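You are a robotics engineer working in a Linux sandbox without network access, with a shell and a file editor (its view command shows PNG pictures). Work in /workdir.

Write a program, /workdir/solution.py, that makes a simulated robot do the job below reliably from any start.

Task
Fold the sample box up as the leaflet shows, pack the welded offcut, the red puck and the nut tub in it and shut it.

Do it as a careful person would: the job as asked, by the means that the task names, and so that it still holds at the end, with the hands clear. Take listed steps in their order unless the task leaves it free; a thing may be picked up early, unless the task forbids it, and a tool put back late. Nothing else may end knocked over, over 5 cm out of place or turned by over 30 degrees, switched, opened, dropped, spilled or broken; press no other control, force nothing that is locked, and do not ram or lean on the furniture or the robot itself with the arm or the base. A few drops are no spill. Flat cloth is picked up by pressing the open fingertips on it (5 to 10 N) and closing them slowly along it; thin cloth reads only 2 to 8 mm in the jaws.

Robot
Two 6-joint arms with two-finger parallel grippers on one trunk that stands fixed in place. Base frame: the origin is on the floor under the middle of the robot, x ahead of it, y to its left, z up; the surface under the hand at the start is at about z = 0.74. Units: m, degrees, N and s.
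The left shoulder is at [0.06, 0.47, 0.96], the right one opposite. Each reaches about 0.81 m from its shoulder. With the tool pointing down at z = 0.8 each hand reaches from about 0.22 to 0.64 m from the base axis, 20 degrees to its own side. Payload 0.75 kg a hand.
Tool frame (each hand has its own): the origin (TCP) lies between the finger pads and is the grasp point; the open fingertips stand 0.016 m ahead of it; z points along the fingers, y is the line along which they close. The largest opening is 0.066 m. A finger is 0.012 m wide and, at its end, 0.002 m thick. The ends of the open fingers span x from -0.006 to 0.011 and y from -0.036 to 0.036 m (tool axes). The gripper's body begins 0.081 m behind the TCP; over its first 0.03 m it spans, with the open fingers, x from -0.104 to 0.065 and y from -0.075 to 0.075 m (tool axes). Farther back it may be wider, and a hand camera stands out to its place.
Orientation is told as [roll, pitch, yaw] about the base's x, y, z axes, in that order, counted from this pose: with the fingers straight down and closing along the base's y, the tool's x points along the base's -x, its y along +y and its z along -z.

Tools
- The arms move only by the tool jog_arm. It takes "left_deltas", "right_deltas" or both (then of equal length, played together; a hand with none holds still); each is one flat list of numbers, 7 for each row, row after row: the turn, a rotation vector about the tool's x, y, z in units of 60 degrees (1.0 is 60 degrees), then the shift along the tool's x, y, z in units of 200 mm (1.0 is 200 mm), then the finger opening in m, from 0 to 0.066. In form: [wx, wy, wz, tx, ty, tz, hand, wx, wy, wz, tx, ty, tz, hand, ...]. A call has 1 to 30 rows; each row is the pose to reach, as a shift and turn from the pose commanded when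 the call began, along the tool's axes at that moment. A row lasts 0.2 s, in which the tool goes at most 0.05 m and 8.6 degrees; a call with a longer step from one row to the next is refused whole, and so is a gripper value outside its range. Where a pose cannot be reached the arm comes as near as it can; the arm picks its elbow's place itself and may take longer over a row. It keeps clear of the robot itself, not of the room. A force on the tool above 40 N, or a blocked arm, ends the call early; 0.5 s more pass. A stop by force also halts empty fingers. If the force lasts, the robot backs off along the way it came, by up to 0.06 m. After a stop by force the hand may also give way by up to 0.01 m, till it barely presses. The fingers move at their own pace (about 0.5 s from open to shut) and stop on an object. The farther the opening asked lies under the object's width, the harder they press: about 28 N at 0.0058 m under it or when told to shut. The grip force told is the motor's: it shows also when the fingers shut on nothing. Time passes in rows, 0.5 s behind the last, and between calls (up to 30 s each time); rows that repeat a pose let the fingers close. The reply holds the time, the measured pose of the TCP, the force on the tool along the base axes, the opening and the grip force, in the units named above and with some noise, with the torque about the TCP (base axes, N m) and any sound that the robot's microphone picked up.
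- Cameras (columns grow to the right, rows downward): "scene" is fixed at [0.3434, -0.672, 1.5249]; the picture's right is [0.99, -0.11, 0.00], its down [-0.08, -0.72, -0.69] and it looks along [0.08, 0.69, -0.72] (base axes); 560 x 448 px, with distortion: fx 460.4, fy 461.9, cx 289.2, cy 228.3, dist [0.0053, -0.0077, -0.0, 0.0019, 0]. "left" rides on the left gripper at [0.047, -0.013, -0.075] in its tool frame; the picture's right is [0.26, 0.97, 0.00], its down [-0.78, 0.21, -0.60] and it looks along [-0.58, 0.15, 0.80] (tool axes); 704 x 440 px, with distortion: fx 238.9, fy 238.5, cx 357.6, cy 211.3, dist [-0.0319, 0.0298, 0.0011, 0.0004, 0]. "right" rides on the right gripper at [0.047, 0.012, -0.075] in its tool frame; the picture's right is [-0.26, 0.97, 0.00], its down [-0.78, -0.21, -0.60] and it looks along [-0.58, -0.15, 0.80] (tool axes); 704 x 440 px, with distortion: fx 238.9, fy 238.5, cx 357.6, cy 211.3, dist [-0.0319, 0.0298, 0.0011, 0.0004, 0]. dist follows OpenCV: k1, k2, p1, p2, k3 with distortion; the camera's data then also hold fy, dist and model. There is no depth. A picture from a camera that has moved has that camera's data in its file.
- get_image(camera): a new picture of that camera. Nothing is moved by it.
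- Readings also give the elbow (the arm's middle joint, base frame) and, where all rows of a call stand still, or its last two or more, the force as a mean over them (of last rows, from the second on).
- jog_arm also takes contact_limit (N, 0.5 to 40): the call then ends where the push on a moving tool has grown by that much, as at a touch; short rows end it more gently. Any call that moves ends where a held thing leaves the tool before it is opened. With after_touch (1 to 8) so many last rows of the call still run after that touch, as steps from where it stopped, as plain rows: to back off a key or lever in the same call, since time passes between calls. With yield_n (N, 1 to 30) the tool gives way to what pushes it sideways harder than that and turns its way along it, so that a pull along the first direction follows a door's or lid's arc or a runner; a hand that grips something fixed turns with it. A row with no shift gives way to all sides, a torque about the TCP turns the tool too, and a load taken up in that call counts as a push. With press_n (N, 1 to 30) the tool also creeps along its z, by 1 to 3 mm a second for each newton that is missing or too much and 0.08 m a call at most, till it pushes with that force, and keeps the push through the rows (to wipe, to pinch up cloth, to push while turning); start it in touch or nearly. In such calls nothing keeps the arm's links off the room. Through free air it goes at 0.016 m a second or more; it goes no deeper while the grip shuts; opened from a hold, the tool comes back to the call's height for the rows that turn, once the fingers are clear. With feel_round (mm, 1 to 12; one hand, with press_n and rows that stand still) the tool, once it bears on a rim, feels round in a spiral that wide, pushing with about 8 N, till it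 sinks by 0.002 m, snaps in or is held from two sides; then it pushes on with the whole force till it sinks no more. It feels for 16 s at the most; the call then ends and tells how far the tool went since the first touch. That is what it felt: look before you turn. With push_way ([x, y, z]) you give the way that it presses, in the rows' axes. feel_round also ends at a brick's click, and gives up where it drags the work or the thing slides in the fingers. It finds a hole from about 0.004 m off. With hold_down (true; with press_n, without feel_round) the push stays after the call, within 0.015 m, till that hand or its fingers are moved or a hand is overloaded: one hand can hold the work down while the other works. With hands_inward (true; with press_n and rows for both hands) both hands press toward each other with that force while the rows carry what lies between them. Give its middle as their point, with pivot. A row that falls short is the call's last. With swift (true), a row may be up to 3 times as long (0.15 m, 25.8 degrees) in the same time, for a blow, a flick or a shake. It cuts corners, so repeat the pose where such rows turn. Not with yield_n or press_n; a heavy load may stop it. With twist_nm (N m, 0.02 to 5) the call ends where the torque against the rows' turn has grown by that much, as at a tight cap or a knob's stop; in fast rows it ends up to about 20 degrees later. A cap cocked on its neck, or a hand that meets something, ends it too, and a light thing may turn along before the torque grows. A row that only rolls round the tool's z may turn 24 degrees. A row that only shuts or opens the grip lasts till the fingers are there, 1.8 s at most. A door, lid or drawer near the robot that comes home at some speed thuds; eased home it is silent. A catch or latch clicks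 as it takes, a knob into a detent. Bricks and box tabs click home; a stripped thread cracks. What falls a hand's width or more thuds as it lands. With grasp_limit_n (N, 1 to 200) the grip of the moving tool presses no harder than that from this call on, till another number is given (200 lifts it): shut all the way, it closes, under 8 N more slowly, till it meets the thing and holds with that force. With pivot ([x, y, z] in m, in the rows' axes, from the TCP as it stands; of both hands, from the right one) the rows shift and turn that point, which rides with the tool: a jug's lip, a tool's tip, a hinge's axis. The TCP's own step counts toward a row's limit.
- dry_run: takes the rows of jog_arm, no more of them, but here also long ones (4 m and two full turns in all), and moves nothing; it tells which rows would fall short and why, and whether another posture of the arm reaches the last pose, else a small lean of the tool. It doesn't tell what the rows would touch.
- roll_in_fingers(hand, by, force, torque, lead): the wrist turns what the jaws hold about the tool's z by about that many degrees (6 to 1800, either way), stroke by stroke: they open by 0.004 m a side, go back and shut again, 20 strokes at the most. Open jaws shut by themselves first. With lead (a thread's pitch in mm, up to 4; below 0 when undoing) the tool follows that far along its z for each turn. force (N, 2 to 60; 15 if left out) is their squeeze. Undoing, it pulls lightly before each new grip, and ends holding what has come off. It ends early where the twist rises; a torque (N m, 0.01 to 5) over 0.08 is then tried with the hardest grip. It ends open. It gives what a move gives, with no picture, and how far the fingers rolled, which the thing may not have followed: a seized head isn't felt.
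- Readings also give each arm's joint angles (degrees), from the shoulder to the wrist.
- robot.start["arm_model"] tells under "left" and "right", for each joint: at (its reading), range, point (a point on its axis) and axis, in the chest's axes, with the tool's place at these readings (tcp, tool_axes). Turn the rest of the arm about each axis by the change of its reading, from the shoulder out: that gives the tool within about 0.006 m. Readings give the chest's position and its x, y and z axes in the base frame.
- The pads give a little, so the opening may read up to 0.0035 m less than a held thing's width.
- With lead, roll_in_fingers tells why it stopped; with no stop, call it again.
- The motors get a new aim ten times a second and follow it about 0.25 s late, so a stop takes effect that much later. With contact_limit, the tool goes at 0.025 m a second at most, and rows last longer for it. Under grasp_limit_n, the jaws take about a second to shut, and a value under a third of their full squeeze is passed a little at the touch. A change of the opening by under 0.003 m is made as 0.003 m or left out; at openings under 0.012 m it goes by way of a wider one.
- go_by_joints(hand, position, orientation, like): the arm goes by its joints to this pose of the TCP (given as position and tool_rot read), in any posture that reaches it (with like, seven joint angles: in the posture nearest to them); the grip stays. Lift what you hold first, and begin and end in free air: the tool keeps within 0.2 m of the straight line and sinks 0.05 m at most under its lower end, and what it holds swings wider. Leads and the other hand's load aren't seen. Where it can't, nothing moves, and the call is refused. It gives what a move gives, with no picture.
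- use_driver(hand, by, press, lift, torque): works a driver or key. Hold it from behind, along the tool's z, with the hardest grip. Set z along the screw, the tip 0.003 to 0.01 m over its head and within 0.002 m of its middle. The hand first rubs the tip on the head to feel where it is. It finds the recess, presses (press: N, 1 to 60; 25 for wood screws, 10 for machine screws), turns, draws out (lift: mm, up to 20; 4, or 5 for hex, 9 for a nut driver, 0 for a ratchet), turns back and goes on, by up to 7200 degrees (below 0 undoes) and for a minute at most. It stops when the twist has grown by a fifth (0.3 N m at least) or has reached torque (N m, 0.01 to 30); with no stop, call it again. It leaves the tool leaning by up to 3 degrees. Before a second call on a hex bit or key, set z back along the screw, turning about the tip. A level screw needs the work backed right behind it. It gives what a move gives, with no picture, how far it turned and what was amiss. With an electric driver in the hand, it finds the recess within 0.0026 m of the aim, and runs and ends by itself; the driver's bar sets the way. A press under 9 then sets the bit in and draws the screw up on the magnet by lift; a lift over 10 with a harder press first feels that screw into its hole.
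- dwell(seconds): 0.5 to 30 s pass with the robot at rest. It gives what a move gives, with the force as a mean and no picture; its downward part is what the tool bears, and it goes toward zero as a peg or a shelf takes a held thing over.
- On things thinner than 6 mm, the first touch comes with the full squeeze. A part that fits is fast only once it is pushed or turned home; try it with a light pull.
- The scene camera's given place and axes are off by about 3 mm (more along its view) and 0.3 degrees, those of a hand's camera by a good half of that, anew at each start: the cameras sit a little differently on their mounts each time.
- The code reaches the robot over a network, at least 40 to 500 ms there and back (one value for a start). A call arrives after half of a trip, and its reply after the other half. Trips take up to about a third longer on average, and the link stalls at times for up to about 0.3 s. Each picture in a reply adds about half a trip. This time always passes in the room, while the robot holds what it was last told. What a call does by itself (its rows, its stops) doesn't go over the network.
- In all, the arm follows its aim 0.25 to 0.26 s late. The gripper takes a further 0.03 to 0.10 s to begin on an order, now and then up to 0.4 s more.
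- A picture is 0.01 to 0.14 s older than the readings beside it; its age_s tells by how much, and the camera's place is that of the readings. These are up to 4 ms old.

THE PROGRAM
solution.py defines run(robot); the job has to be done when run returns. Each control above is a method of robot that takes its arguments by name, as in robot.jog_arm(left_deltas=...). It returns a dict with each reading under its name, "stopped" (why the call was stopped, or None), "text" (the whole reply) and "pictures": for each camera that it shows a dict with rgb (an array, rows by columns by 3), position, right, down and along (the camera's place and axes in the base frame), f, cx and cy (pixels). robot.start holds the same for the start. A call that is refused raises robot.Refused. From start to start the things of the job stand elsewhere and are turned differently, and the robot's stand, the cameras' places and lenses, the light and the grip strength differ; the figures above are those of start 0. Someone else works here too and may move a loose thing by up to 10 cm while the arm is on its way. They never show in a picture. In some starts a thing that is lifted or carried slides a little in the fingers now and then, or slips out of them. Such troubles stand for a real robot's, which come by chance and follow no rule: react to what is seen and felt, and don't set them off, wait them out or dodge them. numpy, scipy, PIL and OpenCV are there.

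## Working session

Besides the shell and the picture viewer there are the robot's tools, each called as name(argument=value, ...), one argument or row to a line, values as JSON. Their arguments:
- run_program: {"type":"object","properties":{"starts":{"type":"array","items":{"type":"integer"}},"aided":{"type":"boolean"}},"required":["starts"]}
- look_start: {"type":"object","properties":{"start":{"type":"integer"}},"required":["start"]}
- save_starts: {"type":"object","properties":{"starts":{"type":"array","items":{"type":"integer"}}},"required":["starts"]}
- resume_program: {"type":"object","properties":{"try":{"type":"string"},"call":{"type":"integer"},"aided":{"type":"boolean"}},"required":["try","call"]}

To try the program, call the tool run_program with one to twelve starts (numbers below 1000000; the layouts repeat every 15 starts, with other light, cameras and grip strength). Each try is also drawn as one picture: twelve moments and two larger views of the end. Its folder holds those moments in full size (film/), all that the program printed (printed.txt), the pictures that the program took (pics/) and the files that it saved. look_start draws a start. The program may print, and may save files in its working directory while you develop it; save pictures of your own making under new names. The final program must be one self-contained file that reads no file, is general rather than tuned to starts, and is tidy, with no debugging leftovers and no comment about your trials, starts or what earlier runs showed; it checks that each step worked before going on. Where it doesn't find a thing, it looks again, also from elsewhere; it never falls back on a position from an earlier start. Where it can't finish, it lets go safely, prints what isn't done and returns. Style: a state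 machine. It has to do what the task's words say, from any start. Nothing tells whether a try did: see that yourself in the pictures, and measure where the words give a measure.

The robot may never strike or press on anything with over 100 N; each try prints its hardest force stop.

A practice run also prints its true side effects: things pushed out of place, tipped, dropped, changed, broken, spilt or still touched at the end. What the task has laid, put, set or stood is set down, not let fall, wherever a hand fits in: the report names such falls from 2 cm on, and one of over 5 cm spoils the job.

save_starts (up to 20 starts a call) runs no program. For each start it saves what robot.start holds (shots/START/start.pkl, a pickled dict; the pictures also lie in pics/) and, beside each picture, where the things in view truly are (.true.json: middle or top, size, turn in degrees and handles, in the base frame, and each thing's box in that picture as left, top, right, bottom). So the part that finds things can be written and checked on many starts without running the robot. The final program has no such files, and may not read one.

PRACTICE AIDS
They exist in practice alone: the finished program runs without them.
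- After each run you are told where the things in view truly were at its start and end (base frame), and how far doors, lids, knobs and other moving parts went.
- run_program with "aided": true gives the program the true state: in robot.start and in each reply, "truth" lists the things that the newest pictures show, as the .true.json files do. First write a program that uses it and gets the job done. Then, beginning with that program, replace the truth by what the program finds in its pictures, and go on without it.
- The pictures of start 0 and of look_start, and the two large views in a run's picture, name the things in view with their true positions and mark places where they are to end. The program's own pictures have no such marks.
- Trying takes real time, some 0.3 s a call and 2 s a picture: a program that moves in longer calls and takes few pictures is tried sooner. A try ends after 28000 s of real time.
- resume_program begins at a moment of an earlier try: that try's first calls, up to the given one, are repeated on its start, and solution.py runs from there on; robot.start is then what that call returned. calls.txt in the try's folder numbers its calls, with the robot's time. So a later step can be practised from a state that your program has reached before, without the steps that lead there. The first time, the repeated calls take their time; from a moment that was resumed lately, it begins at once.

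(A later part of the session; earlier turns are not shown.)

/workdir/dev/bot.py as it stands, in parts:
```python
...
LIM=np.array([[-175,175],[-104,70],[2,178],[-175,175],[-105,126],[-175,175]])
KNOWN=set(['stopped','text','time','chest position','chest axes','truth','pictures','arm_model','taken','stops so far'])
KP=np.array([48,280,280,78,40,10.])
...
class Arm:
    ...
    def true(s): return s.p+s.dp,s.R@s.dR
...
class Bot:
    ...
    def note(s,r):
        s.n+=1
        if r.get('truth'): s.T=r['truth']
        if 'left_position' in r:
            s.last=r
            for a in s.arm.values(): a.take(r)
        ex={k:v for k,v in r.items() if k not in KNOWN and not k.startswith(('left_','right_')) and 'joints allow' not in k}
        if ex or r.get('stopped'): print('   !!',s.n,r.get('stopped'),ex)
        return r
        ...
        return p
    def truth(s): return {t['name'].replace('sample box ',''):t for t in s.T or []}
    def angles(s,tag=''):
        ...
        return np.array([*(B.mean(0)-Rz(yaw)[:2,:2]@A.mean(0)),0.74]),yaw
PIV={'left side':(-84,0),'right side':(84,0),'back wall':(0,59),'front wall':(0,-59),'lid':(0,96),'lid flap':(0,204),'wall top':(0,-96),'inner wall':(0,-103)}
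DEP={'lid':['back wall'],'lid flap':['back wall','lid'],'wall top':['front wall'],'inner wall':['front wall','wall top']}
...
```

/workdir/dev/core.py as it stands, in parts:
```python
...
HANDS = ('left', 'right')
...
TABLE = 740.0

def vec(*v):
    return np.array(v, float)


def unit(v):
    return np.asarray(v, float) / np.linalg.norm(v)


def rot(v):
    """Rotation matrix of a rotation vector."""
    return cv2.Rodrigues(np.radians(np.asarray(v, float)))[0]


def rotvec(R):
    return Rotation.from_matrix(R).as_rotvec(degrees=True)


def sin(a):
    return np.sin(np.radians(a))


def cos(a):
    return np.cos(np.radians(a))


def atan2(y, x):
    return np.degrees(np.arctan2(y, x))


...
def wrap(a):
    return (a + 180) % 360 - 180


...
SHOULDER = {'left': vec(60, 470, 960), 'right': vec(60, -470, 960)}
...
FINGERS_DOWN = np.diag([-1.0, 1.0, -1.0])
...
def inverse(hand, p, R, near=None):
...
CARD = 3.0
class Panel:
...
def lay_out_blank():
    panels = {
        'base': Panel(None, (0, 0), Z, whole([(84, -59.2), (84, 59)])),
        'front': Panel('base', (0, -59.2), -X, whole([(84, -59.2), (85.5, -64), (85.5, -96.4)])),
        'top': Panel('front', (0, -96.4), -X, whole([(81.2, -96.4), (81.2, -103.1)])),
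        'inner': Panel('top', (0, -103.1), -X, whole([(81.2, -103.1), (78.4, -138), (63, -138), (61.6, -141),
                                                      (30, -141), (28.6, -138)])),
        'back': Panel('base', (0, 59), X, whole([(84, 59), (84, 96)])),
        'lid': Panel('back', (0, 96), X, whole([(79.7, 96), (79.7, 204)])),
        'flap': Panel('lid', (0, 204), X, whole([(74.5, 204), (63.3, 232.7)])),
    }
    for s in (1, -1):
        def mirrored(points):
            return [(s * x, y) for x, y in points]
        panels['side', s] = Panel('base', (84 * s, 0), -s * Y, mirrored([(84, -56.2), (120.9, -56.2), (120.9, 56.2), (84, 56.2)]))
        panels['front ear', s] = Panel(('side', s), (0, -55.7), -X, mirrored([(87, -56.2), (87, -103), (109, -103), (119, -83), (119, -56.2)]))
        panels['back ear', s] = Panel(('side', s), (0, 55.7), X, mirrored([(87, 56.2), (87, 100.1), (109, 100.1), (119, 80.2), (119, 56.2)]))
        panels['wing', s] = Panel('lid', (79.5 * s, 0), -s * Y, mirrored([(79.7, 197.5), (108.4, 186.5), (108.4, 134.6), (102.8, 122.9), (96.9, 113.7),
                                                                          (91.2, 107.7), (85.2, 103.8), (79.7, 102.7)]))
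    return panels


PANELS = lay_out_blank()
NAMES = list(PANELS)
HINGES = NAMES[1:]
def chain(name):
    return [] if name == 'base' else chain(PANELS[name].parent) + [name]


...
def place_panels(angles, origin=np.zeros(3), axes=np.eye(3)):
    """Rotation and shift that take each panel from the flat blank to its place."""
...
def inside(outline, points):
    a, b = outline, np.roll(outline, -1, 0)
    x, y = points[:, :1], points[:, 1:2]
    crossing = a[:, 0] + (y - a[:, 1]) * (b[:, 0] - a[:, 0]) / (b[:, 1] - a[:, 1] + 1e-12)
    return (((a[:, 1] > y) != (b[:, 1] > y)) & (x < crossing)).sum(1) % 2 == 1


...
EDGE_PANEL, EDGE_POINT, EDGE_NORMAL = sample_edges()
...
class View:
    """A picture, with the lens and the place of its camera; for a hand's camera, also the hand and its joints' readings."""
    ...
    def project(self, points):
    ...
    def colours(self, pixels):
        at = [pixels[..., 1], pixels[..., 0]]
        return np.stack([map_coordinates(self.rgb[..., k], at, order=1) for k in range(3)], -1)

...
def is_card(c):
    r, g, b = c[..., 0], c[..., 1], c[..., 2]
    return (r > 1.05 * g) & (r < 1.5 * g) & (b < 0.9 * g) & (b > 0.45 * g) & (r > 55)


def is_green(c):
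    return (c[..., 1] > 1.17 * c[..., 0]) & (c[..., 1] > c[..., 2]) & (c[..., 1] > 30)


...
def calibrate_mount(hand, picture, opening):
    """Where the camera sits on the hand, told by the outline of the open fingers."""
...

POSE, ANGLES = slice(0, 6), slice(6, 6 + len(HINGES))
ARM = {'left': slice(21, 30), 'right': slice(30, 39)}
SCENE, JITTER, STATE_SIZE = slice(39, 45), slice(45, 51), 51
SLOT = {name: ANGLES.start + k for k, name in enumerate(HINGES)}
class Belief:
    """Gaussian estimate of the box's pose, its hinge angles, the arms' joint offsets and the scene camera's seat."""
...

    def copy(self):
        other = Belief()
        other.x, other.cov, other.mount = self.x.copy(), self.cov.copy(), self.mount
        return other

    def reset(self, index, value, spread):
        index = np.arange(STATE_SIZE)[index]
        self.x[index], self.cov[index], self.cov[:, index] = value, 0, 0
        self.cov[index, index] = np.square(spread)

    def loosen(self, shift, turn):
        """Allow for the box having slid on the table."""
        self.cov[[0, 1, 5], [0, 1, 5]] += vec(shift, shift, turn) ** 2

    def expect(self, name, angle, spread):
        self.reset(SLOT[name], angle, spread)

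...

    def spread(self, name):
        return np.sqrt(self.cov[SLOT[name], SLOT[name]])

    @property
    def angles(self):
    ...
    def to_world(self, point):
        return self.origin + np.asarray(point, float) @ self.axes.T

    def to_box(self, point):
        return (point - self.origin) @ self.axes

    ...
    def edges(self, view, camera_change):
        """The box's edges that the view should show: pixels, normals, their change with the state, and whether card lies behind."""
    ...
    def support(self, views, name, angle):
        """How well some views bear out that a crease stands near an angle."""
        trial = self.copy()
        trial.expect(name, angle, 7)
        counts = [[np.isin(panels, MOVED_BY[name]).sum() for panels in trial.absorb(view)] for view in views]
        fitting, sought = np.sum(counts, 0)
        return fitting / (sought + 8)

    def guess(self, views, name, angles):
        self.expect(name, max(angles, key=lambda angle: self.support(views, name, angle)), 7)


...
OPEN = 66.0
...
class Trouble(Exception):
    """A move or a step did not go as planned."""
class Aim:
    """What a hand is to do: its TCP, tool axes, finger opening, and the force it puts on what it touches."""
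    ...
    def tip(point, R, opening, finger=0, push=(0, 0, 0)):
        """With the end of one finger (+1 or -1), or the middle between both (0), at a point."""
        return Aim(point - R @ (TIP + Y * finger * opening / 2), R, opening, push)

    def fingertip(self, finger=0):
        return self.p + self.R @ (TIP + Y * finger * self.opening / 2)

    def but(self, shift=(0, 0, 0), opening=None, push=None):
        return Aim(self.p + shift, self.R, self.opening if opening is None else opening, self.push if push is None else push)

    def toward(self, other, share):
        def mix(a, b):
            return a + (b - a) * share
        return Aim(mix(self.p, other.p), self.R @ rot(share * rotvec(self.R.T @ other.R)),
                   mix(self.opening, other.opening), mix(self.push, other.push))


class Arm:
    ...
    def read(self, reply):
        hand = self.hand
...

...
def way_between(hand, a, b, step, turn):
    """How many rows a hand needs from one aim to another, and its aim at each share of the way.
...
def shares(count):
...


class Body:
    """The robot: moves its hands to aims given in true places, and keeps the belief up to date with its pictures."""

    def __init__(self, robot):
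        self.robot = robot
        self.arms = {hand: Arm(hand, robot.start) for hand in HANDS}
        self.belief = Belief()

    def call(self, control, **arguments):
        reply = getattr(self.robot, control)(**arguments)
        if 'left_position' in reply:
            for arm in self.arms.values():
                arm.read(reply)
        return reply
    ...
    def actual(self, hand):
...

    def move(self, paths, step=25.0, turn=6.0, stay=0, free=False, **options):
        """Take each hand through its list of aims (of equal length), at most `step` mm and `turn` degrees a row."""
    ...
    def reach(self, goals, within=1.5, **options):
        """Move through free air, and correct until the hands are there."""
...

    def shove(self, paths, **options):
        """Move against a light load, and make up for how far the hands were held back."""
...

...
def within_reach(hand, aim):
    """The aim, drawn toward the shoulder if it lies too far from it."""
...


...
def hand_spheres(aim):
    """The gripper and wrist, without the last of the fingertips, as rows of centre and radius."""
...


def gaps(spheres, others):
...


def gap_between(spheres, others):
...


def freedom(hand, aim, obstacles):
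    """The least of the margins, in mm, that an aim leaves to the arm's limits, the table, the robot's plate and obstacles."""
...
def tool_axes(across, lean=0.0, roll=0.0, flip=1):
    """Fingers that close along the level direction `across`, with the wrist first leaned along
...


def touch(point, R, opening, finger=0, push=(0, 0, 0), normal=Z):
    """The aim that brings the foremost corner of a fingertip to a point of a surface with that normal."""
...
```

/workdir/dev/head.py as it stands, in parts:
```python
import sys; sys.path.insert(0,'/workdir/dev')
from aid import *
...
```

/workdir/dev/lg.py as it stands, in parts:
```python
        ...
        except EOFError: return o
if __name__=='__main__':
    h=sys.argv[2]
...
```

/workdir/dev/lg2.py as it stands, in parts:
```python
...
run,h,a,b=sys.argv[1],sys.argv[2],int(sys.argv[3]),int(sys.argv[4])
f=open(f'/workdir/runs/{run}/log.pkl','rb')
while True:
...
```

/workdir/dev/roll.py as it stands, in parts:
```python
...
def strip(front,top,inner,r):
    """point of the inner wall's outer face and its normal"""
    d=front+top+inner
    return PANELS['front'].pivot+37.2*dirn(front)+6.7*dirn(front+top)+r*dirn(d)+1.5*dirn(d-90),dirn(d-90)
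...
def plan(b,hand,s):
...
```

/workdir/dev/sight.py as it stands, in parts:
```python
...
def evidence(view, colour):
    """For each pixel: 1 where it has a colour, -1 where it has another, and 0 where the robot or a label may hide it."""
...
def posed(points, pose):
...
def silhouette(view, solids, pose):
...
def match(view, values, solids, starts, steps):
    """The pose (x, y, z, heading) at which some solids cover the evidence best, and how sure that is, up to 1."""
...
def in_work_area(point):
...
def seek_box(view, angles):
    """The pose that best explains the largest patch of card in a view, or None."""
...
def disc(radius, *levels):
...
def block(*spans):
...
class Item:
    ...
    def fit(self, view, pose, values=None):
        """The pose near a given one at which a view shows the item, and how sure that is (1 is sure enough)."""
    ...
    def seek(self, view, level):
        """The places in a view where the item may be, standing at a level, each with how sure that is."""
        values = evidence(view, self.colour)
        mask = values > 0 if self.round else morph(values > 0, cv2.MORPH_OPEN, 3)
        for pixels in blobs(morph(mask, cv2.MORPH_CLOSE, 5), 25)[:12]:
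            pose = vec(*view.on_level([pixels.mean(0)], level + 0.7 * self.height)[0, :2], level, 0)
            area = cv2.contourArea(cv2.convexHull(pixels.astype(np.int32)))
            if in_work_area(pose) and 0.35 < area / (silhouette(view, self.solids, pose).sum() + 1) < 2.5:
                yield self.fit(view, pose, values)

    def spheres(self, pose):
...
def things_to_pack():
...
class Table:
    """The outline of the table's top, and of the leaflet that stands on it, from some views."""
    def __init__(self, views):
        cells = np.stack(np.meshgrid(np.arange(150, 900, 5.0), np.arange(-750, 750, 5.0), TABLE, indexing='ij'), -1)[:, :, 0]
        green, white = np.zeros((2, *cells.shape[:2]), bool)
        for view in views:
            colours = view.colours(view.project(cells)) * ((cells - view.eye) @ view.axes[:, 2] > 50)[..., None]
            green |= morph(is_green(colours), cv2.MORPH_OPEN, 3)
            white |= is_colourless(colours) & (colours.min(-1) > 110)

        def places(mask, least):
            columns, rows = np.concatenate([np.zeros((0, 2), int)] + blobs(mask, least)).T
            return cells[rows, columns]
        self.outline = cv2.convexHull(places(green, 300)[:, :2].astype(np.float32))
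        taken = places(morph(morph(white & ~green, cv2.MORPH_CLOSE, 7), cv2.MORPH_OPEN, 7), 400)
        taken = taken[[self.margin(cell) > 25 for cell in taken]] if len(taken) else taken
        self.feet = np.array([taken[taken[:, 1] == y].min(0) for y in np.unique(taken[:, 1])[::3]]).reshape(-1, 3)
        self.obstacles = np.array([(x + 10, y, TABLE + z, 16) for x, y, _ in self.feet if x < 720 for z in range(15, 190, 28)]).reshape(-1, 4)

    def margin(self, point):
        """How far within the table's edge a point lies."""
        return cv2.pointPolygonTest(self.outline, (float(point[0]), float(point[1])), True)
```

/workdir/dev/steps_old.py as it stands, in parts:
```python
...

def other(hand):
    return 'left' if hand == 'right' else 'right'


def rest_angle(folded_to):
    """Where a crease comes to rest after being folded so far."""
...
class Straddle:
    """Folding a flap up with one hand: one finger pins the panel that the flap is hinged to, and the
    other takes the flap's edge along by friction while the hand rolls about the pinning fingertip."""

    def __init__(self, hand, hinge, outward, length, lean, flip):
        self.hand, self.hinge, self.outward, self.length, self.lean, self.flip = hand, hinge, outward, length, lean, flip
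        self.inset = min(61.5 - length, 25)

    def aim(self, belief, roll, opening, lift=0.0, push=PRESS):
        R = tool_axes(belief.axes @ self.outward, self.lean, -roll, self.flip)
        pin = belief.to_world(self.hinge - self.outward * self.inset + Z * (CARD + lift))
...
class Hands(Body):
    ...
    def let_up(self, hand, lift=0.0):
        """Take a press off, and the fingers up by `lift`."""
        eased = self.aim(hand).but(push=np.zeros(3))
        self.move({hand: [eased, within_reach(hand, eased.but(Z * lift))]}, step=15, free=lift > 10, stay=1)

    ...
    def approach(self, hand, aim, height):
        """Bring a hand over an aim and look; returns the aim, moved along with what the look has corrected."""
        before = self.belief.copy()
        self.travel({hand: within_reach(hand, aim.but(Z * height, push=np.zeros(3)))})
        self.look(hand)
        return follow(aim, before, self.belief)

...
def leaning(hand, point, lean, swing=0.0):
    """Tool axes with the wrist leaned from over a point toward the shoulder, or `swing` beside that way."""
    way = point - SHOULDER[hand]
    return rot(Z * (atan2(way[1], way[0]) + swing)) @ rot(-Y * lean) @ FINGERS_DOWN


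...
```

```bash
cd /workdir/dev; cp steps.py steps_v2.py; python3 - <<'E'
s=open('core.py').read()
s=s.replace('''    def copy(self):
        other = Belief()
        other.x, other.cov, other.mount = self.x.copy(), self.cov.copy(), self.mount
        return other
''','''    def copy(self):
        twin = Belief()
        twin.adopt(self)
        return twin

    def adopt(self, source):
        self.x, self.cov, self.mount = source.x.copy(), source.cov.copy(), source.mount

    def at(self, place):
        """A copy with the box lying at a place (x, y, heading)."""
        twin = self.copy()
        twin.x[PLACE] = place
        return twin
''')
s=s.replace('''        self.cov[[0, 1, 5], [0, 1, 5]] += vec(shift, shift, turn) ** 2
''','''        self.cov[PLACE, PLACE] += vec(shift, shift, turn) ** 2

    def doubt(self, spread, names=HINGES):
        """Allow for creases having given way."""
        slots = [SLOT[name] for name in names]
        self.cov[slots, slots] += spread ** 2
''')
s=s.replace('''    def spread(self, name):
        return np.sqrt(self.cov[SLOT[name], SLOT[name]])

''','''    def way_to(self, place):
        return vec(*(place[:2] - self.x[:2]), wrap(place[2] - self.x[5]))

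''')
s=s.replace('''POSE, ANGLES = slice(0, 6), slice(6, 6 + len(HINGES))''','''POSE, PLACE, ANGLES = slice(0, 6), [0, 1, 5], slice(6, 6 + len(HINGES))''')
s=s.replace('''        self.belief = Belief()

    def call(self, control, **arguments):
        reply = getattr(self.robot, control)(**arguments)
''','''        self.belief = Belief()
        self.clicks = 0

    def call(self, control, **arguments):
        reply = getattr(self.robot, control)(**arguments)
        self.clicks += str(reply.get('heard')).count('click')
''')
s=s.replace('''    def toward(self, other, share):
        def mix(a, b):
            return a + (b - a) * share
        return Aim(mix(self.p, other.p), self.R @ rot(share * rotvec(self.R.T @ other.R)),
                   mix(self.opening, other.opening), mix(self.push, other.push))''','''    def lowest_tip(self):
        slope = self.R[2, 1] * self.opening
        return self.fingertip(-np.sign(slope) * (abs(slope) > 0.5))

    def toward(self, goal, share):
        def mix(a, b):
            return a + (b - a) * share
        return Aim(mix(self.p, goal.p), self.R @ rot(share * rotvec(self.R.T @ goal.R)),
                   mix(self.opening, goal.opening), mix(self.push, goal.push))''')
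s=s.replace("def vec(*v):","""def other(hand):
    return 'left' if hand == 'right' else 'right'


def vec(*v):""")
open('core.py','w').write(s)

s=open('sight.py').read()
s=s.replace('''            if in_work_area(pose) and 0.35 < area / (silhouette(view, self.solids, pose).sum() + 1) < 2.5:
                yield self.fit(view, pose, values)''','''            around = view.colours(view.project(posed(disc(48, 0), pose)))
            if in_work_area(pose) and 0.35 < area / (silhouette(view, self.solids, pose).sum() + 1) < 2.5 \\
                    and (self.round or (is_green(around) | is_card(around)).mean() > 0.6):
                yield self.fit(view, pose, values)''')
a=s.index("        taken = taken[[self.margin"); b=s.index("    def margin(self, point):")
s=s[:a]+'''        taken = np.array([cell[:2] for cell in taken if self.margin(cell) > 25] or [(900, 0)], np.float32)
        self.leaflet = cv2.convexHull(taken)
        corners = self.leaflet[:, 0]
        foot = [a + (b - a) * share for a, b in zip(corners, np.roll(corners, -1, 0)) for share in shares(np.linalg.norm(b - a) / 20)]
        self.obstacles = np.array([(x + 12 + 0.2 * z, y, TABLE + z, 16) for x, y in foot if x < 720 for z in range(8, 190, 28)]).reshape(-1, 4)

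'''+s[b:]
s+='''
    def is_free(self, point, room=0):
        """Whether a point lies on the table, so far from its edge and from the leaflet."""
        return self.margin(point) > room and cv2.pointPolygonTest(self.leaflet, (float(point[0]), float(point[1])), True) < -room


class Eyes(Body):
    """Keeps track of where the box and the things to pack are."""

    def __init__(self, robot):
        super().__init__(robot)
        self.items, self.table = things_to_pack(), None
        self.belief.mount = {hand: calibrate_mount(hand, robot.start['pictures'][hand], OPEN) for hand in HANDS}

    def absorb(self, views, name=None, guesses=()):
        """Bring the belief up to date with some views; a crease's angle is sought from each of the guesses."""
        trials = []
        for doubt in (0, 1):
            trial = self.belief.copy()
            trial.loosen(12 * doubt, 4 * doubt)
            trial.doubt(5 * doubt)
            if name:
                trial.guess(views, name, guesses)
            fitting, sought = np.sum([[len(panels) for panels in trial.absorb(view)] for view in views], 0)
            trials.append(((fitting + 3) / (sought + 4) - 0.05 * doubt, trial))
            if trials[-1][0] > 0.7:
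                break
        share, trial = max(trials, key=lambda entry: entry[0])
        self.saw(views, trial, [entry[0] for entry in trials])  # dev
        if share < 0.45:
            raise Trouble('the box does not look as it should')
        self.belief.adopt(trial)
        for view in views:
            self.belief.seat(view)

    def look(self, *cameras):
        views = [self.view(camera) for camera in cameras]
        self.absorb(views)
        return views[0]

    def find_box(self, views):
        """Find the box anywhere in some views, with its creases about as they were. Returns whether it was found."""
        starts = [(self.belief.x[PLACE], views[0])]
        for view in views:
            pose = seek_box(view, self.belief.angles)
            if pose is not None:
                starts += [(pose[[0, 1, 3]], view), (vec(*posed(vec(0, 90, 0), pose)[:2], pose[3] + 180), view)]
        trials = []
        for place, first in starts:
            trial = self.belief.copy()
            trial.reset(PLACE, place, [20, 20, 6])
            counts = [[len(panels) for panels in trial.absorb(view)] for view in [first] + [view for view in views if view is not first]]
            trials.append((*np.sum(counts, 0), trial))
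        fitting, sought, trial = max(trials, key=lambda entry: entry[0])
        self.saw(views, trial, [fitting, sought])  # dev
        if fitting < 0.5 * sought + 30:
            return False
        self.belief.adopt(trial)
        for view in views:
            self.belief.seat(view)
        return True

    def find_creases(self, views):
        """Seek anew the angle of each crease whose panel the views do not show where it should be."""
        for name in HINGES:
            if self.belief.support(views, name, self.belief.angle(name)) < 0.55:
                self.belief.guess(views, name, [self.belief.angle(name), *range(0, 100, 16)])
        self.absorb(views)

    def find_items(self, views, items):
        """Find things on the table or in the box. Returns those that are not to be seen."""
        missing = []
        for item in sorted(items, key=lambda item: not item.round):
            others = [self.whereabouts(thing) for thing in self.items if thing is not item and thing.round and thing not in missing
                      and self.whereabouts(thing) is not None and not item.round]
            sightings = [(pose, sure) for view in views for pose, sure in item.seek(view, TABLE)
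                         if sure > 1 and self.table.is_free(pose) and all(np.linalg.norm((pose - place)[:2]) > 30 for place in others)]
            if not sightings:
                missing.append(item)
                continue
            votes = [sure + sum(more for place, more in sightings if np.linalg.norm((pose - place)[:2]) < 20) for pose, sure in sightings]
            self.note(item, sightings[np.argmax(votes)][0])
        return missing

    def note(self, item, pose):
        """Remember where an item stands: on the table, or in the box."""
        spot = self.belief.to_box(pose[:3])
        if abs(spot[0]) < 84 and abs(spot[1]) < 59:
            item.pose, item.seat = None, vec(*spot[:2], CARD, pose[3] - self.belief.x[5])
        else:
            item.pose, item.seat = vec(*pose[:2], TABLE, pose[3]), None

    def in_box(self, seat):
        return vec(*self.belief.to_world(seat[:3]), seat[3] + self.belief.x[5])

    def whereabouts(self, item):
        return item.pose if item.seat is None else self.in_box(item.seat)
'''
open('sight.py','w').write(s)
E
cat > steps.py <<'E'
from sight import *

# ---------------------------------------------------------------- getting about, and moving the box

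PRESS = 19.0      # holds the card down whichever way the joints' friction acts
HOLD = 15.0       # holds a pinched wall down
GAPE = 58.0       # the opening with which the fingers go down over a wall
AMPLE = 12.0      # so much room to every limit is enough
NO_PUSH = np.zeros(3)
NOTHING = np.zeros((0, 4))


def surface_points(number, spacing=11):
    grid = np.mgrid[-121:121:spacing, -141:233:spacing].reshape(2, -1).T
    grid = grid[inside(PANELS[NAMES[number]].outline, grid)]
    return np.r_[np.c_[grid, np.full(len(grid), CARD / 2)], EDGE_POINT[EDGE_PANEL == number][::2]]


SURFACE = {name: surface_points(number) for number, name in enumerate(NAMES)}


def kind(name):
    return name if isinstance(name, str) else name[0]


def outward(name):
    """The way from a panel's crease to its far edge on the flat blank."""
    return np.cross(Z, PANELS[name].axis)


def crease_spots(name, beyond=0.0):
    """Places along a crease at which to work on it, so far beyond it."""
    places = {'side': (0, -35, 35), 'wing': (160, 145, 175), 'front ear': (98,), 'back ear': (101,)}.get(kind(name), (0, -40, 40))
    along = abs(PANELS[name].axis) * (name[1] if 'ear' in kind(name) else 1)
    return [PANELS[name].pivot * [1, 1, 0] + along * place + outward(name) * beyond for place in places]


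def parked(hand):
    side = np.sign(SHOULDER[hand][1])
    return Aim([330, side * 330, 980], rot(Z * -side * 30) @ FINGERS_DOWN, OPEN)


def carried(aim, before, after):
    """The aim that lies to the box after a change as it did before."""
    return Aim(after.to_world(before.to_box(aim.p)), after.axes @ before.axes.T @ aim.R, aim.opening, aim.push)


def leaning(hand, point, lean, swing=0.0):
    """Tool axes with the wrist leaned from over a point toward the shoulder, or `swing` beside that way."""
    way = point - SHOULDER[hand]
    return rot(Z * (atan2(way[1], way[0]) + swing)) @ rot(-Y * lean) @ FINGERS_DOWN


def swept(aims):
    return np.concatenate([hand_spheres(aim) for aim in aims])


def ranked(options):
    """The options (room, cost, plan) that have room, the best mix of room and cost first."""
    return sorted((option for option in options if option[0] > 0), key=lambda option: option[1] - min(option[0], 30))


def paired(first, second, plan):
    """The option that needs two others, one for each hand."""
    room = min(first[0], second[0], 30)
    return room, first[1] + second[1] + room - (min(first[0], 30) + min(second[0], 30)) / 2, plan


class Hands(Eyes):
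    """Finds room for the hands, takes them from place to place, and lays the box where a step needs it."""

    def __init__(self, robot):
        super().__init__(robot)
        self.surroundings = NOTHING
        self.setbacks = 0      # in the present step; each makes the choice of how to do it more varied
        self.chance = np.random.default_rng(0)

    def angle(self, name):
        return self.belief.angle(name)

    def take_stock(self, but=None):
        """Note what there is to keep clear of, besides the box."""
        loose = [item.spheres(item.pose) for item in self.items if item.pose is not None and item is not but]
        self.surroundings = np.concatenate([self.table.obstacles, *loose])

    def card_points(self, angles=None, without=None):
        placed = place_panels({**self.belief.angles, **(angles or {})}, self.belief.origin, self.belief.axes)
        points = np.concatenate([SURFACE[name] @ R.T + t for name, (R, t) in placed.items() if without not in chain(name)])
        return np.c_[points, np.full(len(points), CARD / 2)]

    def box_points(self, angles=None, without=None):
        """What stands up of the box or lies in it, as spheres."""
        points = self.card_points(angles, without)
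        packed = [item.spheres(self.in_box(item.seat)) for item in self.items if item.seat is not None]
        return np.concatenate([points[points[:, 2] > TABLE + 12], *packed])

    def room(self, hand, aims, obstacles=NOTHING):
        """The least margin that some aims leave; where a hand presses down, the table has to be under it."""
        obstacles = np.r_[self.surroundings, obstacles]
        least = np.inf
        for aim in aims:
            least = min(least, freedom(hand, aim, obstacles))
            if aim.push[2] < -8:
                least = min(least, 2 * (self.table.margin(aim.lowest_tip()) - 5))
            if least <= 0:
                break
        return least

    def choose(self, options, what):
        options = ranked((room, cost + self.chance.uniform(0, 8 * self.setbacks), plan) for room, cost, plan in options)
        if not options:
            raise Trouble(f'no room to {what}')
        self.tell(what, *options[0])  # dev
        return options[0][2]

    # ---- through free air

    def way_round(self, hand, start, goal):
        """The aim half way between two others that keeps the hand clear of the other one."""
        middle = way_between(hand, start, goal, 1, 1)[1](0.5)
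        obstacles = np.r_[self.surroundings, hand_spheres(self.aim(other(hand)))]

        def gap(via):
            return min(12, gap_between(swept([start.toward(via, 0.5), via, via.toward(goal, 0.5)]), obstacles))
        back = unit((SHOULDER[hand] - middle.p) * [1, 1, 0])
        return max((within_reach(hand, middle.but(back * far + Z * high)) for far in (0, 50, 100) for high in (0, 50)), key=gap)

    def travel(self, goals):
        """Take the hands to the goals: up, across, and down."""
        height = self.card_points()[:, 2].max() + 45
        paths = {}
        for hand, goal in goals.items():
            up, over = (within_reach(hand, aim.but(Z * max(0, height - aim.lowest_tip()[2], TABLE + 60 - aim.lowest_tip()[2])))
                        for aim in (self.aim(hand).but(push=NO_PUSH), goal))
            paths[hand] = [up, self.way_round(hand, up, over), over, goal]
        self.move(paths, step=32, turn=7, stay=1, free=True, grasp_limit_n=200)

    def park(self, *hands):
        goals = {hand: parked(hand) for hand in hands if np.linalg.norm(self.aim(hand).p - parked(hand).p) > 20}
        if goals:
            self.travel(goals)

    def approach(self, hand, aim, height):
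        """Bring a hand over an aim and look; returns the aim, moved along with what the look has corrected."""
        before = self.belief.copy()
        self.travel({hand: within_reach(hand, aim.but(Z * height, push=NO_PUSH))})
        self.look(hand)
        return carried(aim, before, self.belief)

    def let_up(self, hand, lift=0.0):
        """Take a press off, and the fingers up by `lift`."""
        eased = self.aim(hand).but(push=NO_PUSH)
        self.move({hand: [eased, within_reach(hand, eased.but(Z * lift))]}, step=15, free=lift > 10, stay=1)

    def let_go(self, hand, opening=GAPE):
        self.move({hand: [self.aim(hand).but(opening=opening, push=NO_PUSH)]}, stay=2)
        self.let_up(hand, 50)

    def withdraw(self):
        """Let go of whatever the hands hold or press, and draw them back the way the fingers point."""
        self.move({hand: [self.aim(hand).but(opening=max(self.arms[hand].opening + 6, 26), push=NO_PUSH)] for hand in HANDS},
                  stay=2, grasp_limit_n=200)
        for hand in sorted(HANDS, key=lambda hand: -self.aim(hand).p[2]):
            aim = self.aim(hand)
            if aim.p[2] < TABLE + 200:
                self.move({hand: [within_reach(hand, aim.but(25 * Z - 35 * aim.R[:, 2]))]}, step=12, free=True)
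            self.park(hand)

    # ---- pressing and pinching

    def plan_pin(self, hand, spots, obstacles):
        """The ways in which a hand's closed fingers can press on one of some spots of the flat card."""
        for spot, lean, swing, spin in itertools.product(spots, (0, 12, 22, 32, 42), (0, -25, 25, -50, 50), (0, -45, 45)):
            if lean or not swing:
                point = self.belief.to_world(spot + Z * CARD)
                aim = touch(point, leaning(hand, point, lean, swing) @ rot(Z * spin), 0, push=-Z * PRESS)
                yield self.room(hand, [aim, aim.but(Z * 45)], obstacles), 0.25 * lean + 0.05 * abs(swing) + 0.05 * abs(spin), aim

    def press(self, hand, aim):
        aim = self.approach(hand, aim, 45)
        eased = aim.but(push=NO_PUSH)
        self.reach({hand: eased.but(Z * 7)}, within=2.5, step=15)
        self.move({hand: [eased, aim]}, step=4, stay=1)
        self.report('pressed', hand)  # dev

    def handles(self):
        """The raised side walls; or, while there is none, the raised ears."""
        raised = [name for name in HINGES if self.angle(name) > 40]
        return [name for name in raised if kind(name) == 'side'] \
            or [name for name in raised if 'ear' in kind(name) and self.angle(PANELS[name].parent) < 20]

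    def pinch_aims(self, name, upright=False):
        """The ways in which a hand can take a raised wall, ear or wing by its faces, each with its cost."""
        across = self.belief.axes @ outward(name)
        spots = [spot + X * name[1] * 4 for spot in crease_spots(name)] if 'ear' in kind(name) else crease_spots(name)
        rolls = (0,) if upright or self.angle('front') > 70 else (0, 12, 24)
        for spot, lean, roll, flip in itertools.product(spots, range(-50, 51, 10), rolls, (1, -1)):
            point = self.belief.to_world(spot + Z * 6 + outward(name) * 4 * sin(roll))
            yield 0.25 * abs(lean) + 0.5 * roll, touch(point, tool_axes(across, lean, roll, flip), 0)

    def pinch(self, hand, aim):
        aim = self.approach(hand, aim.but(opening=GAPE), 50)
        self.reach({hand: aim}, within=2, step=15)
        self.move({hand: [aim.but(opening=0)]}, stay=2)
        self.report('pinched', hand)  # dev
        if not 0.5 < self.arms[hand].opening < 9:
            raise Trouble('the fingers did not close on the card')

    def plan_hold(self, hand, wall, obstacles):
        return ranked((self.room(hand, [aim.but(opening=GAPE, push=-Z * HOLD)], obstacles), cost, aim)
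                      for cost, aim in self.pinch_aims(wall, upright=True))

    def hold(self, hand, wall, aim):
        """Hold a side wall upright, and the box down by it."""
        self.pinch(hand, aim)
        lower = self.aim(hand).but(-Z * 3)
        self.move({hand: [lower, lower.but(push=-Z * HOLD)]}, stay=1)
        self.belief.expect(wall, 89, 3)
        self.belief.loosen(3, 2)

    # ---- laying the box where a step has room

    @contextlib.contextmanager
    def imagining(self, place):
        real, self.belief = self.belief, self.belief.at(place)
        try:
            yield
        finally:
            self.belief = real

    def clearance(self, place):
        """How far the box at a place would be from touching anything, or from tipping off the table."""
        with self.imagining(place):
            points = self.card_points()
        return min(gap_between(points[::2], self.surroundings), self.table.margin(points.mean(0)) - 25)

    def slide_path(self, place):
        """Places on the way to another: shifting and turning together, or else one after the other."""
        along = np.linspace(0, 1, 7)
        early, late = np.minimum(2 * along, 1), np.maximum(2 * along - 1, 0)
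        paths = [self.belief.x[PLACE] + np.c_[shift, shift, turn] * self.belief.way_to(place)
                 for shift, turn in ((along, along), (early, late), (late, early))]
        return max(paths, key=lambda path: min(8, *map(self.clearance, path[1:-1])))

    def plan_carry(self, path):
        obstacles, later = self.box_points(), [self.belief.at(place) for place in path[:0:-2]]
        for handle, hand in itertools.product(self.handles(), HANDS):
            for cost, aim in self.pinch_aims(handle):
                room = self.room(hand, [aim.but(opening=GAPE)], obstacles)
                if room > 0:
                    yield min(room, self.room(hand, (carried(aim, self.belief, step) for step in later))), cost, (hand, aim)

    def carry(self, place):
        """Slide the box by a handle to a place, or as far toward it as one grip allows."""
        belief, path = self.belief, self.slide_path(place)
        for count in (7, 5, 3):
            options = ranked(self.plan_carry(path[:count]))
            if options and options[0][0] > 4:
                break
        hand, aim = self.choose(options, 'move the box')
        self.park(other(hand))
        self.pinch(hand, aim)
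        aims = [carried(self.aim(hand), belief, belief.at(step)) for step in path[:count]]
        self.move({hand: [aim.but(Z * 2) for aim in aims] + aims[-1:]}, step=12, turn=4, stay=1)
        belief.x[PLACE] = path[count - 1]
        belief.loosen(6, 4)
        self.let_go(hand)
        self.look(hand)
        self.report('carried', hand, True)  # dev

    def lies_at(self, place):
        way = self.belief.way_to(place)
        return np.linalg.norm(way[:2]) < 20 and abs(way[2]) < 7

    def find_place(self, plan, home):
        """The place nearest to a home at which a step has ample room, or else the one where it has the most."""
        def room_at(place):
            if self.clearance(place) < 2:
                return 0
            with self.imagining(place):
                return max((option[0] for option in ranked(plan())[:3]), default=0)
        offsets = sorted(itertools.product((0, 15, 30, 50, -15), (0, -25, 25), (0, -10, 10)), key=lambda way: np.linalg.norm(vec(*way) * [1, 1, 2.5]))
        tried = []
        for place in [home + offset for offset in offsets]:
            for spot in [self.belief.x[PLACE]] * bool(self.lies_at(place) and not any(self.lies_at(spot) for _, spot in tried)) + [place]:
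                tried.append((room_at(spot), spot))
                if tried[-1][0] >= AMPLE - 0.25 * len(tried):
                    return spot
        return max(tried, key=lambda entry: entry[0])[1]

    def prepare(self, plan, home, what):
        """Have the box lie where a step has room, and choose how to do the step there."""
        if home is not None:
            place = self.find_place(plan, home)
            for _ in range(4):
                way = self.belief.way_to(place)
                if np.linalg.norm(way[:2]) < 9 and abs(way[2]) < 4:
                    break
                self.carry(place)
        return self.choose(plan(), what)


# ---------------------------------------------------------------- folding

LEVEL = -1.0      # the roll at which one fingertip is on the card and the other just over the table


def spring_back(angle):
    """Where a crease comes to rest after it was folded so far."""
    return 0.59 * (angle - 15)


class Straddle:
    """Folding a flap up with one hand: one finger pins the panel that the flap is hinged to, and the
    other takes the flap's edge along by friction while the hand rolls about the pinning fingertip."""

    def __init__(self, name, hand, spot, lean, flip):
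        self.hand, self.spot, self.lean, self.flip = hand, spot, lean, flip
        self.outward = outward(name)
        self.length = ((PANELS[name].outline - PANELS[name].pivot[:2]) @ self.outward[:2]).max()
        self.most = 38 if 'ear' in kind(name) else 30
        self.begin_at(0)

    def begin_at(self, angle):
        self.start = max(angle, 0)
        self.inset = min(59.5 - self.length * cos(self.start) - 3 * sin(self.start), max(self.length + 3, 30))

    def aim(self, belief, roll, opening, lift=0.0, push=PRESS):
        R = tool_axes(belief.axes @ self.outward, self.lean, -roll, self.flip)
        pin = belief.to_world(self.spot - self.outward * self.inset + Z * (CARD + lift))
        return touch(pin, R, opening, -self.flip, -Z * push)

    def edge(self, angle, short=0.0):
        """The flap's outer face at its edge, or `short` of it, from the pinning fingertip: outward and up."""
        radius = self.length - short
        return vec(self.inset + radius * cos(angle) + 1.5 * sin(angle), radius * sin(angle) - 1.5 - 1.5 * cos(angle))

    def grip(self, angle):
        """Roll and opening that bring the flap to an angle."""
        edge, depth = self.edge(angle), min(self.edge(self.start)[1] + CARD, 14)
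        roll = np.clip(atan2(edge[1], edge[0]) - np.degrees(np.arcsin(min(1, depth / np.linalg.norm(edge)))), LEVEL, self.most)
        if angle - roll > 90:
            roll = min(atan2(*self.edge(angle, depth)[::-1]), self.most)
            return roll, self.inset * (cos(roll) + sin(roll) * cos(angle - roll) / sin(angle - roll)) + 1.5
        return roll, edge @ [cos(roll), sin(roll)] - 0.1 * (edge @ [-sin(roll), cos(roll)])

    def stroke(self, belief, goal):
        """The aims of one stroke and the angle it gets to: the edge sticks to the pad until the flap is well ahead of the roll."""
        end = next(angle for angle in range(int(self.start), 181) if angle >= goal or self.grip(angle)[0] >= self.most)
        if end - self.most > 58:
            end = goal
        grips = [self.grip(angle) for angle in np.linspace(self.start, end, int((end - self.start) / 7) + 2)]
        return [self.aim(belief, roll, max(opening - 4, 3)) for roll, opening in grips], end

    def outline(self, belief):
        return [self.aim(belief, LEVEL, OPEN, 45), self.aim(belief, LEVEL, OPEN), self.aim(belief, self.most, OPEN), self.aim(belief, self.most, 3)]


def strip_point(front, top, inner, radius=26):
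    """A point of the inner wall's outer face, so far from its crease, and the face's normal, in the box's axes."""
    def way(angle):
        return vec(0, -cos(angle), sin(angle))
    total = front + top + inner
    return PANELS['front'].pivot + 37.2 * way(front) + 6.7 * way(front + top) + radius * way(total) + 1.5 * way(total - 90), way(total - 90)


def floor_point(beyond, height):
    """A point so far outside the front wall's crease, and so high."""
    return vec(0, PANELS['front'].pivot[1] - beyond, height), Z


class Folder(Hands):
    """The ways of folding the blank."""

    # ---- a flap, with one hand

    def plan_straddle(self, name):
        obstacles = self.box_points(without=name)
        leans = (0, -10, 10, -18, 18, -25, 25, -32, 32)
        for hand, (rank, spot), lean, flip in itertools.product(HANDS, enumerate(crease_spots(name)), leans, (1, -1)):
            fold = Straddle(name, hand, spot, lean, flip)
            yield self.room(hand, fold.outline(self.belief), obstacles), 0.6 * abs(lean) + 3 * (rank > 0), fold

    def straddle(self, name, goal, enough, home):
        """Fold a flap toward `goal`, stroke by stroke and a little farther each time, until it stays at `enough`."""
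        fold = self.prepare(lambda: self.plan_straddle(name), home, f'fold the {kind(name)}')
        belief, hand, idle = self.belief, fold.hand, 0
        self.park(other(hand))
        fold.begin_at(self.angle(name))
        self.travel({hand: fold.aim(belief, LEVEL, OPEN, 45, 0)})
        self.look(hand)
        while idle < 3:
            fold.begin_at(self.angle(name))
            self.reach({hand: fold.aim(belief, LEVEL, OPEN, 8, 0)}, step=15)
            if fold.start < 15:
                self.look(hand)
            self.move({hand: [fold.aim(belief, LEVEL, OPEN, 0, 0), fold.aim(belief, LEVEL, OPEN)]}, step=4, stay=1)
            path, end = fold.stroke(belief, goal)
            self.move({hand: [fold.aim(belief, fold.grip(fold.start)[0], OPEN), path[0]]}, turn=4, step=5, stay=2, grasp_limit_n=9)
            self.move({hand: path}, turn=4, step=5, stay=3, grasp_limit_n=9 if end < 100 else 22)
            self.report(f'stroke to {end}', hand)  # dev
            freed = path[-1].but(path[-1].R[:, 1] * fold.flip * (OPEN - path[-1].opening) / 2, OPEN, NO_PUSH)
            over = fold.aim(belief, LEVEL, OPEN, 22, 0)
            self.move({hand: [freed, freed.but(Z * 12), over]}, step=8, stay=1, free=True, grasp_limit_n=200)
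            views = [self.view(hand)]
            beside = within_reach(hand, over.but(Z * 28 + belief.axes @ fold.outward * 50))
            beside = beside if self.room(hand, [beside]) > -10 else over.but(Z * 28)
            self.move({hand: [over.but(Z * 24), beside]}, stay=1, free=True)
            belief.loosen(3, 1.5)
            self.absorb(views + [self.view(hand)], name, np.arange(fold.start, max(spring_back(end), fold.start) + 14, 11))
            self.report('rest', None, True)  # dev
            if self.angle(name) >= enough:
                return
            self.move({hand: [over.but(Z * 24)]}, free=True)
            idle += self.angle(name) < fold.start + 4
            goal = min(goal + 5 * (end == goal), 176)
        raise Trouble(f'the {kind(name)} does not stay up')

    # ---- a fresh crease, with both hands

    def swing(self, aim, name, angles, share):
        """The aims that carry a pinched point round a crease, with the hand taking a share of the turn."""
        pivot, axis = self.belief.to_world(PANELS[name].pivot), self.belief.axes @ PANELS[name].axis
        return [Aim(pivot + rot(axis * angle) @ (aim.p - pivot), rot(axis * angle * share) @ aim.R, aim.opening) for angle in angles]

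    def swung_points(self, name, angle):
        pivot, axis = self.belief.to_world(PANELS[name].pivot), self.belief.axes @ PANELS[name].axis
        points = self.card_points(without=name)
        swung = pivot + (points[:, :3] - pivot) @ rot(axis * angle).T
        return np.r_[self.box_points(), np.c_[swung, points[:, 3]][swung[:, 2] > TABLE + 12]]

    def plan_bend(self, name, angle):
        lifted = name == 'back'
        spots = crease_spots(name, -45) + crease_spots(name, -57) if lifted else crease_spots(name, 7)
        flat, raised = self.box_points(), self.box_points({name: angle}) if lifted else self.swung_points(name, -angle)
        angles = np.linspace(0, angle if lifted else -angle, 9)
        handles = [('wing', 1), ('wing', -1)] if lifted else [handle for handle in self.handles() if name not in chain(handle)]
        for hand in HANDS:
            grips = []
            for handle in handles:
                share = 0.8 if name == 'flap' else 0.7 if kind(handle) == 'side' and name != 'front' else 1.0
                for cost, aim in self.pinch_aims(handle):
                    room = self.room(hand, [aim.but(opening=GAPE)], flat)
                    if room > 0:
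                        grips.append((min(room, self.room(hand, self.swing(aim, name, angles[4::4], share))), cost, (aim, share)))
            for grip in ranked(grips)[:5:2]:
                aim, share = grip[2]
                obstacles = np.r_[raised, swept(self.swing(aim.but(opening=GAPE), name, angles[::2], share))]
                for pin in self.plan_pin(other(hand), spots, obstacles):
                    yield paired(grip, pin, (hand, aim, angles, share, pin[2]))

    def bend(self, name, angle, home):
        """Break a crease: one hand pins the card on one side of it, and the other swings what is on its other side."""
        hand, grip, angles, share, pin = self.prepare(lambda: self.plan_bend(name, angle), home, f'bend the {kind(name)}')
        belief, before = self.belief, self.belief.copy()
        self.park(other(hand))
        self.pinch(hand, grip)
        belief.loosen(3, 2)
        belief.doubt(10, self.handles())
        self.press(other(hand), carried(pin, before, belief))
        path = self.swing(self.aim(hand), name, angles, share)
        self.move({hand: path}, step=12, turn=4, stay=1)
        self.report('swung', [hand, other(hand)])  # dev
        self.move({hand: path[:2:-1] if angles[-1] > 0 else path[::-1]}, step=15, stay=1)
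        self.let_go(hand)
        self.let_up(other(hand), 50)
        for handle in self.handles():
            belief.expect(handle, before.angle(handle), 6)
        belief.loosen(4, 2)
        belief.expect(name, spring_back(angle) if angles[-1] > 0 else 10, 8)
        self.look(other(hand), hand)
        self.report('bent', None, True)  # dev

    # ---- the ears

    def ear_path(self, hand, name, angles, lean, face):
        """The aims at which closed fingers touch an ear's outer (-1) or inner (1) face, with its wall upright."""
        def point(angle):
            R, t = place_panels({PANELS[name].parent: 90, name: angle}, self.belief.origin, self.belief.axes)[name]
            crease = PANELS[name].pivot[1]
            return R @ vec(name[1] * 116, crease + np.sign(crease) * 29, CARD / 2 + 10.5 * face) + t
        R = leaning(hand, point(70), lean)
        return [Aim.tip(point(angle) + R[:, 2] * 19, R, 0) for angle in angles]

    def plan_ear(self, name, start, end):
        """While the side wall is loose the other hand holds it, and later it pins the base."""
        wall, face = PANELS[name].parent, np.sign(start - end)
        obstacles, others = self.box_points({wall: 90}), self.box_points(without=wall)
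        for hand in HANDS:
            paths = [(self.ear_path(hand, name, np.linspace(start, end, 4), lean, face), lean) for lean in range(0, 45, 6)]
            for push in ranked((self.room(hand, path, others), 0.5 * lean, (path, lean)) for path, lean in paths)[:3]:
                path, lean = push[2]
                taken = np.r_[obstacles, swept(path)]
                holds = self.plan_pin(other(hand), [vec(x * name[1], -22, 0) for x in (-50, 0, 45)], taken) \
                    if self.angle('front') > 70 else self.plan_hold(other(hand), wall, taken)
                for hold in holds:
                    yield paired(push, hold, (hand, lean, hold[2]))

    def turn_ear(self, name, end, home):
        """Push an ear round with the side of the closed fingers."""
        belief, wall, loose = self.belief, PANELS[name].parent, self.angle('front') < 70
        face, rest = (1 if end < self.angle(name) else -1), self.angle(wall)
        start = self.angle(name) + 20 * face
        hand, lean, hold = self.prepare(lambda: self.plan_ear(name, start, end), home, f'turn the {kind(name)}')

        def path(*angles):
            return self.ear_path(hand, name, angles, lean, face)
        self.park(hand)
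        if loose:
            self.hold(other(hand), wall, hold)
        else:
            self.press(other(hand), hold)
        self.travel({hand: within_reach(hand, path(start)[0].but(Z * 40))})
        self.look(hand)
        self.reach({hand: path(start)[0]}, within=3, step=15)
        for part in np.array_split(np.linspace(start, end, 13)[1:], 3):
            self.shove({hand: path(*part)}, step=8)
        self.move({hand: path(end)}, stay=1)
        self.report('pushed', hand)  # dev
        back = path(end + 48 * face)[0]
        self.move({hand: [back, within_reach(hand, back.but(Z * 45))]}, step=12, free=True)
        self.let_go(other(hand), GAPE * loose)
        belief.expect(wall, max(rest, 48), 6 if loose else 1)
        belief.loosen(3, 2)
        self.absorb([self.view(hand), self.view(other(hand))], name, np.arange(-20, 50, 14) if face > 0 else np.arange(10, 100, 14))
        self.report('ear', None, True)  # dev

    # ---- the double front wall

    def roll_path(self, side, flip, end_lean):
        """The strokes that roll the front strip over: a finger lifts it and leads it over the ears, while the other
        pushes the wall on `side` upright; then the hand turns across the wall and pinches it together."""
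        axes, top, inner = self.belief.axes, max(self.angle('top'), 0), max(self.angle('inner'), 0)

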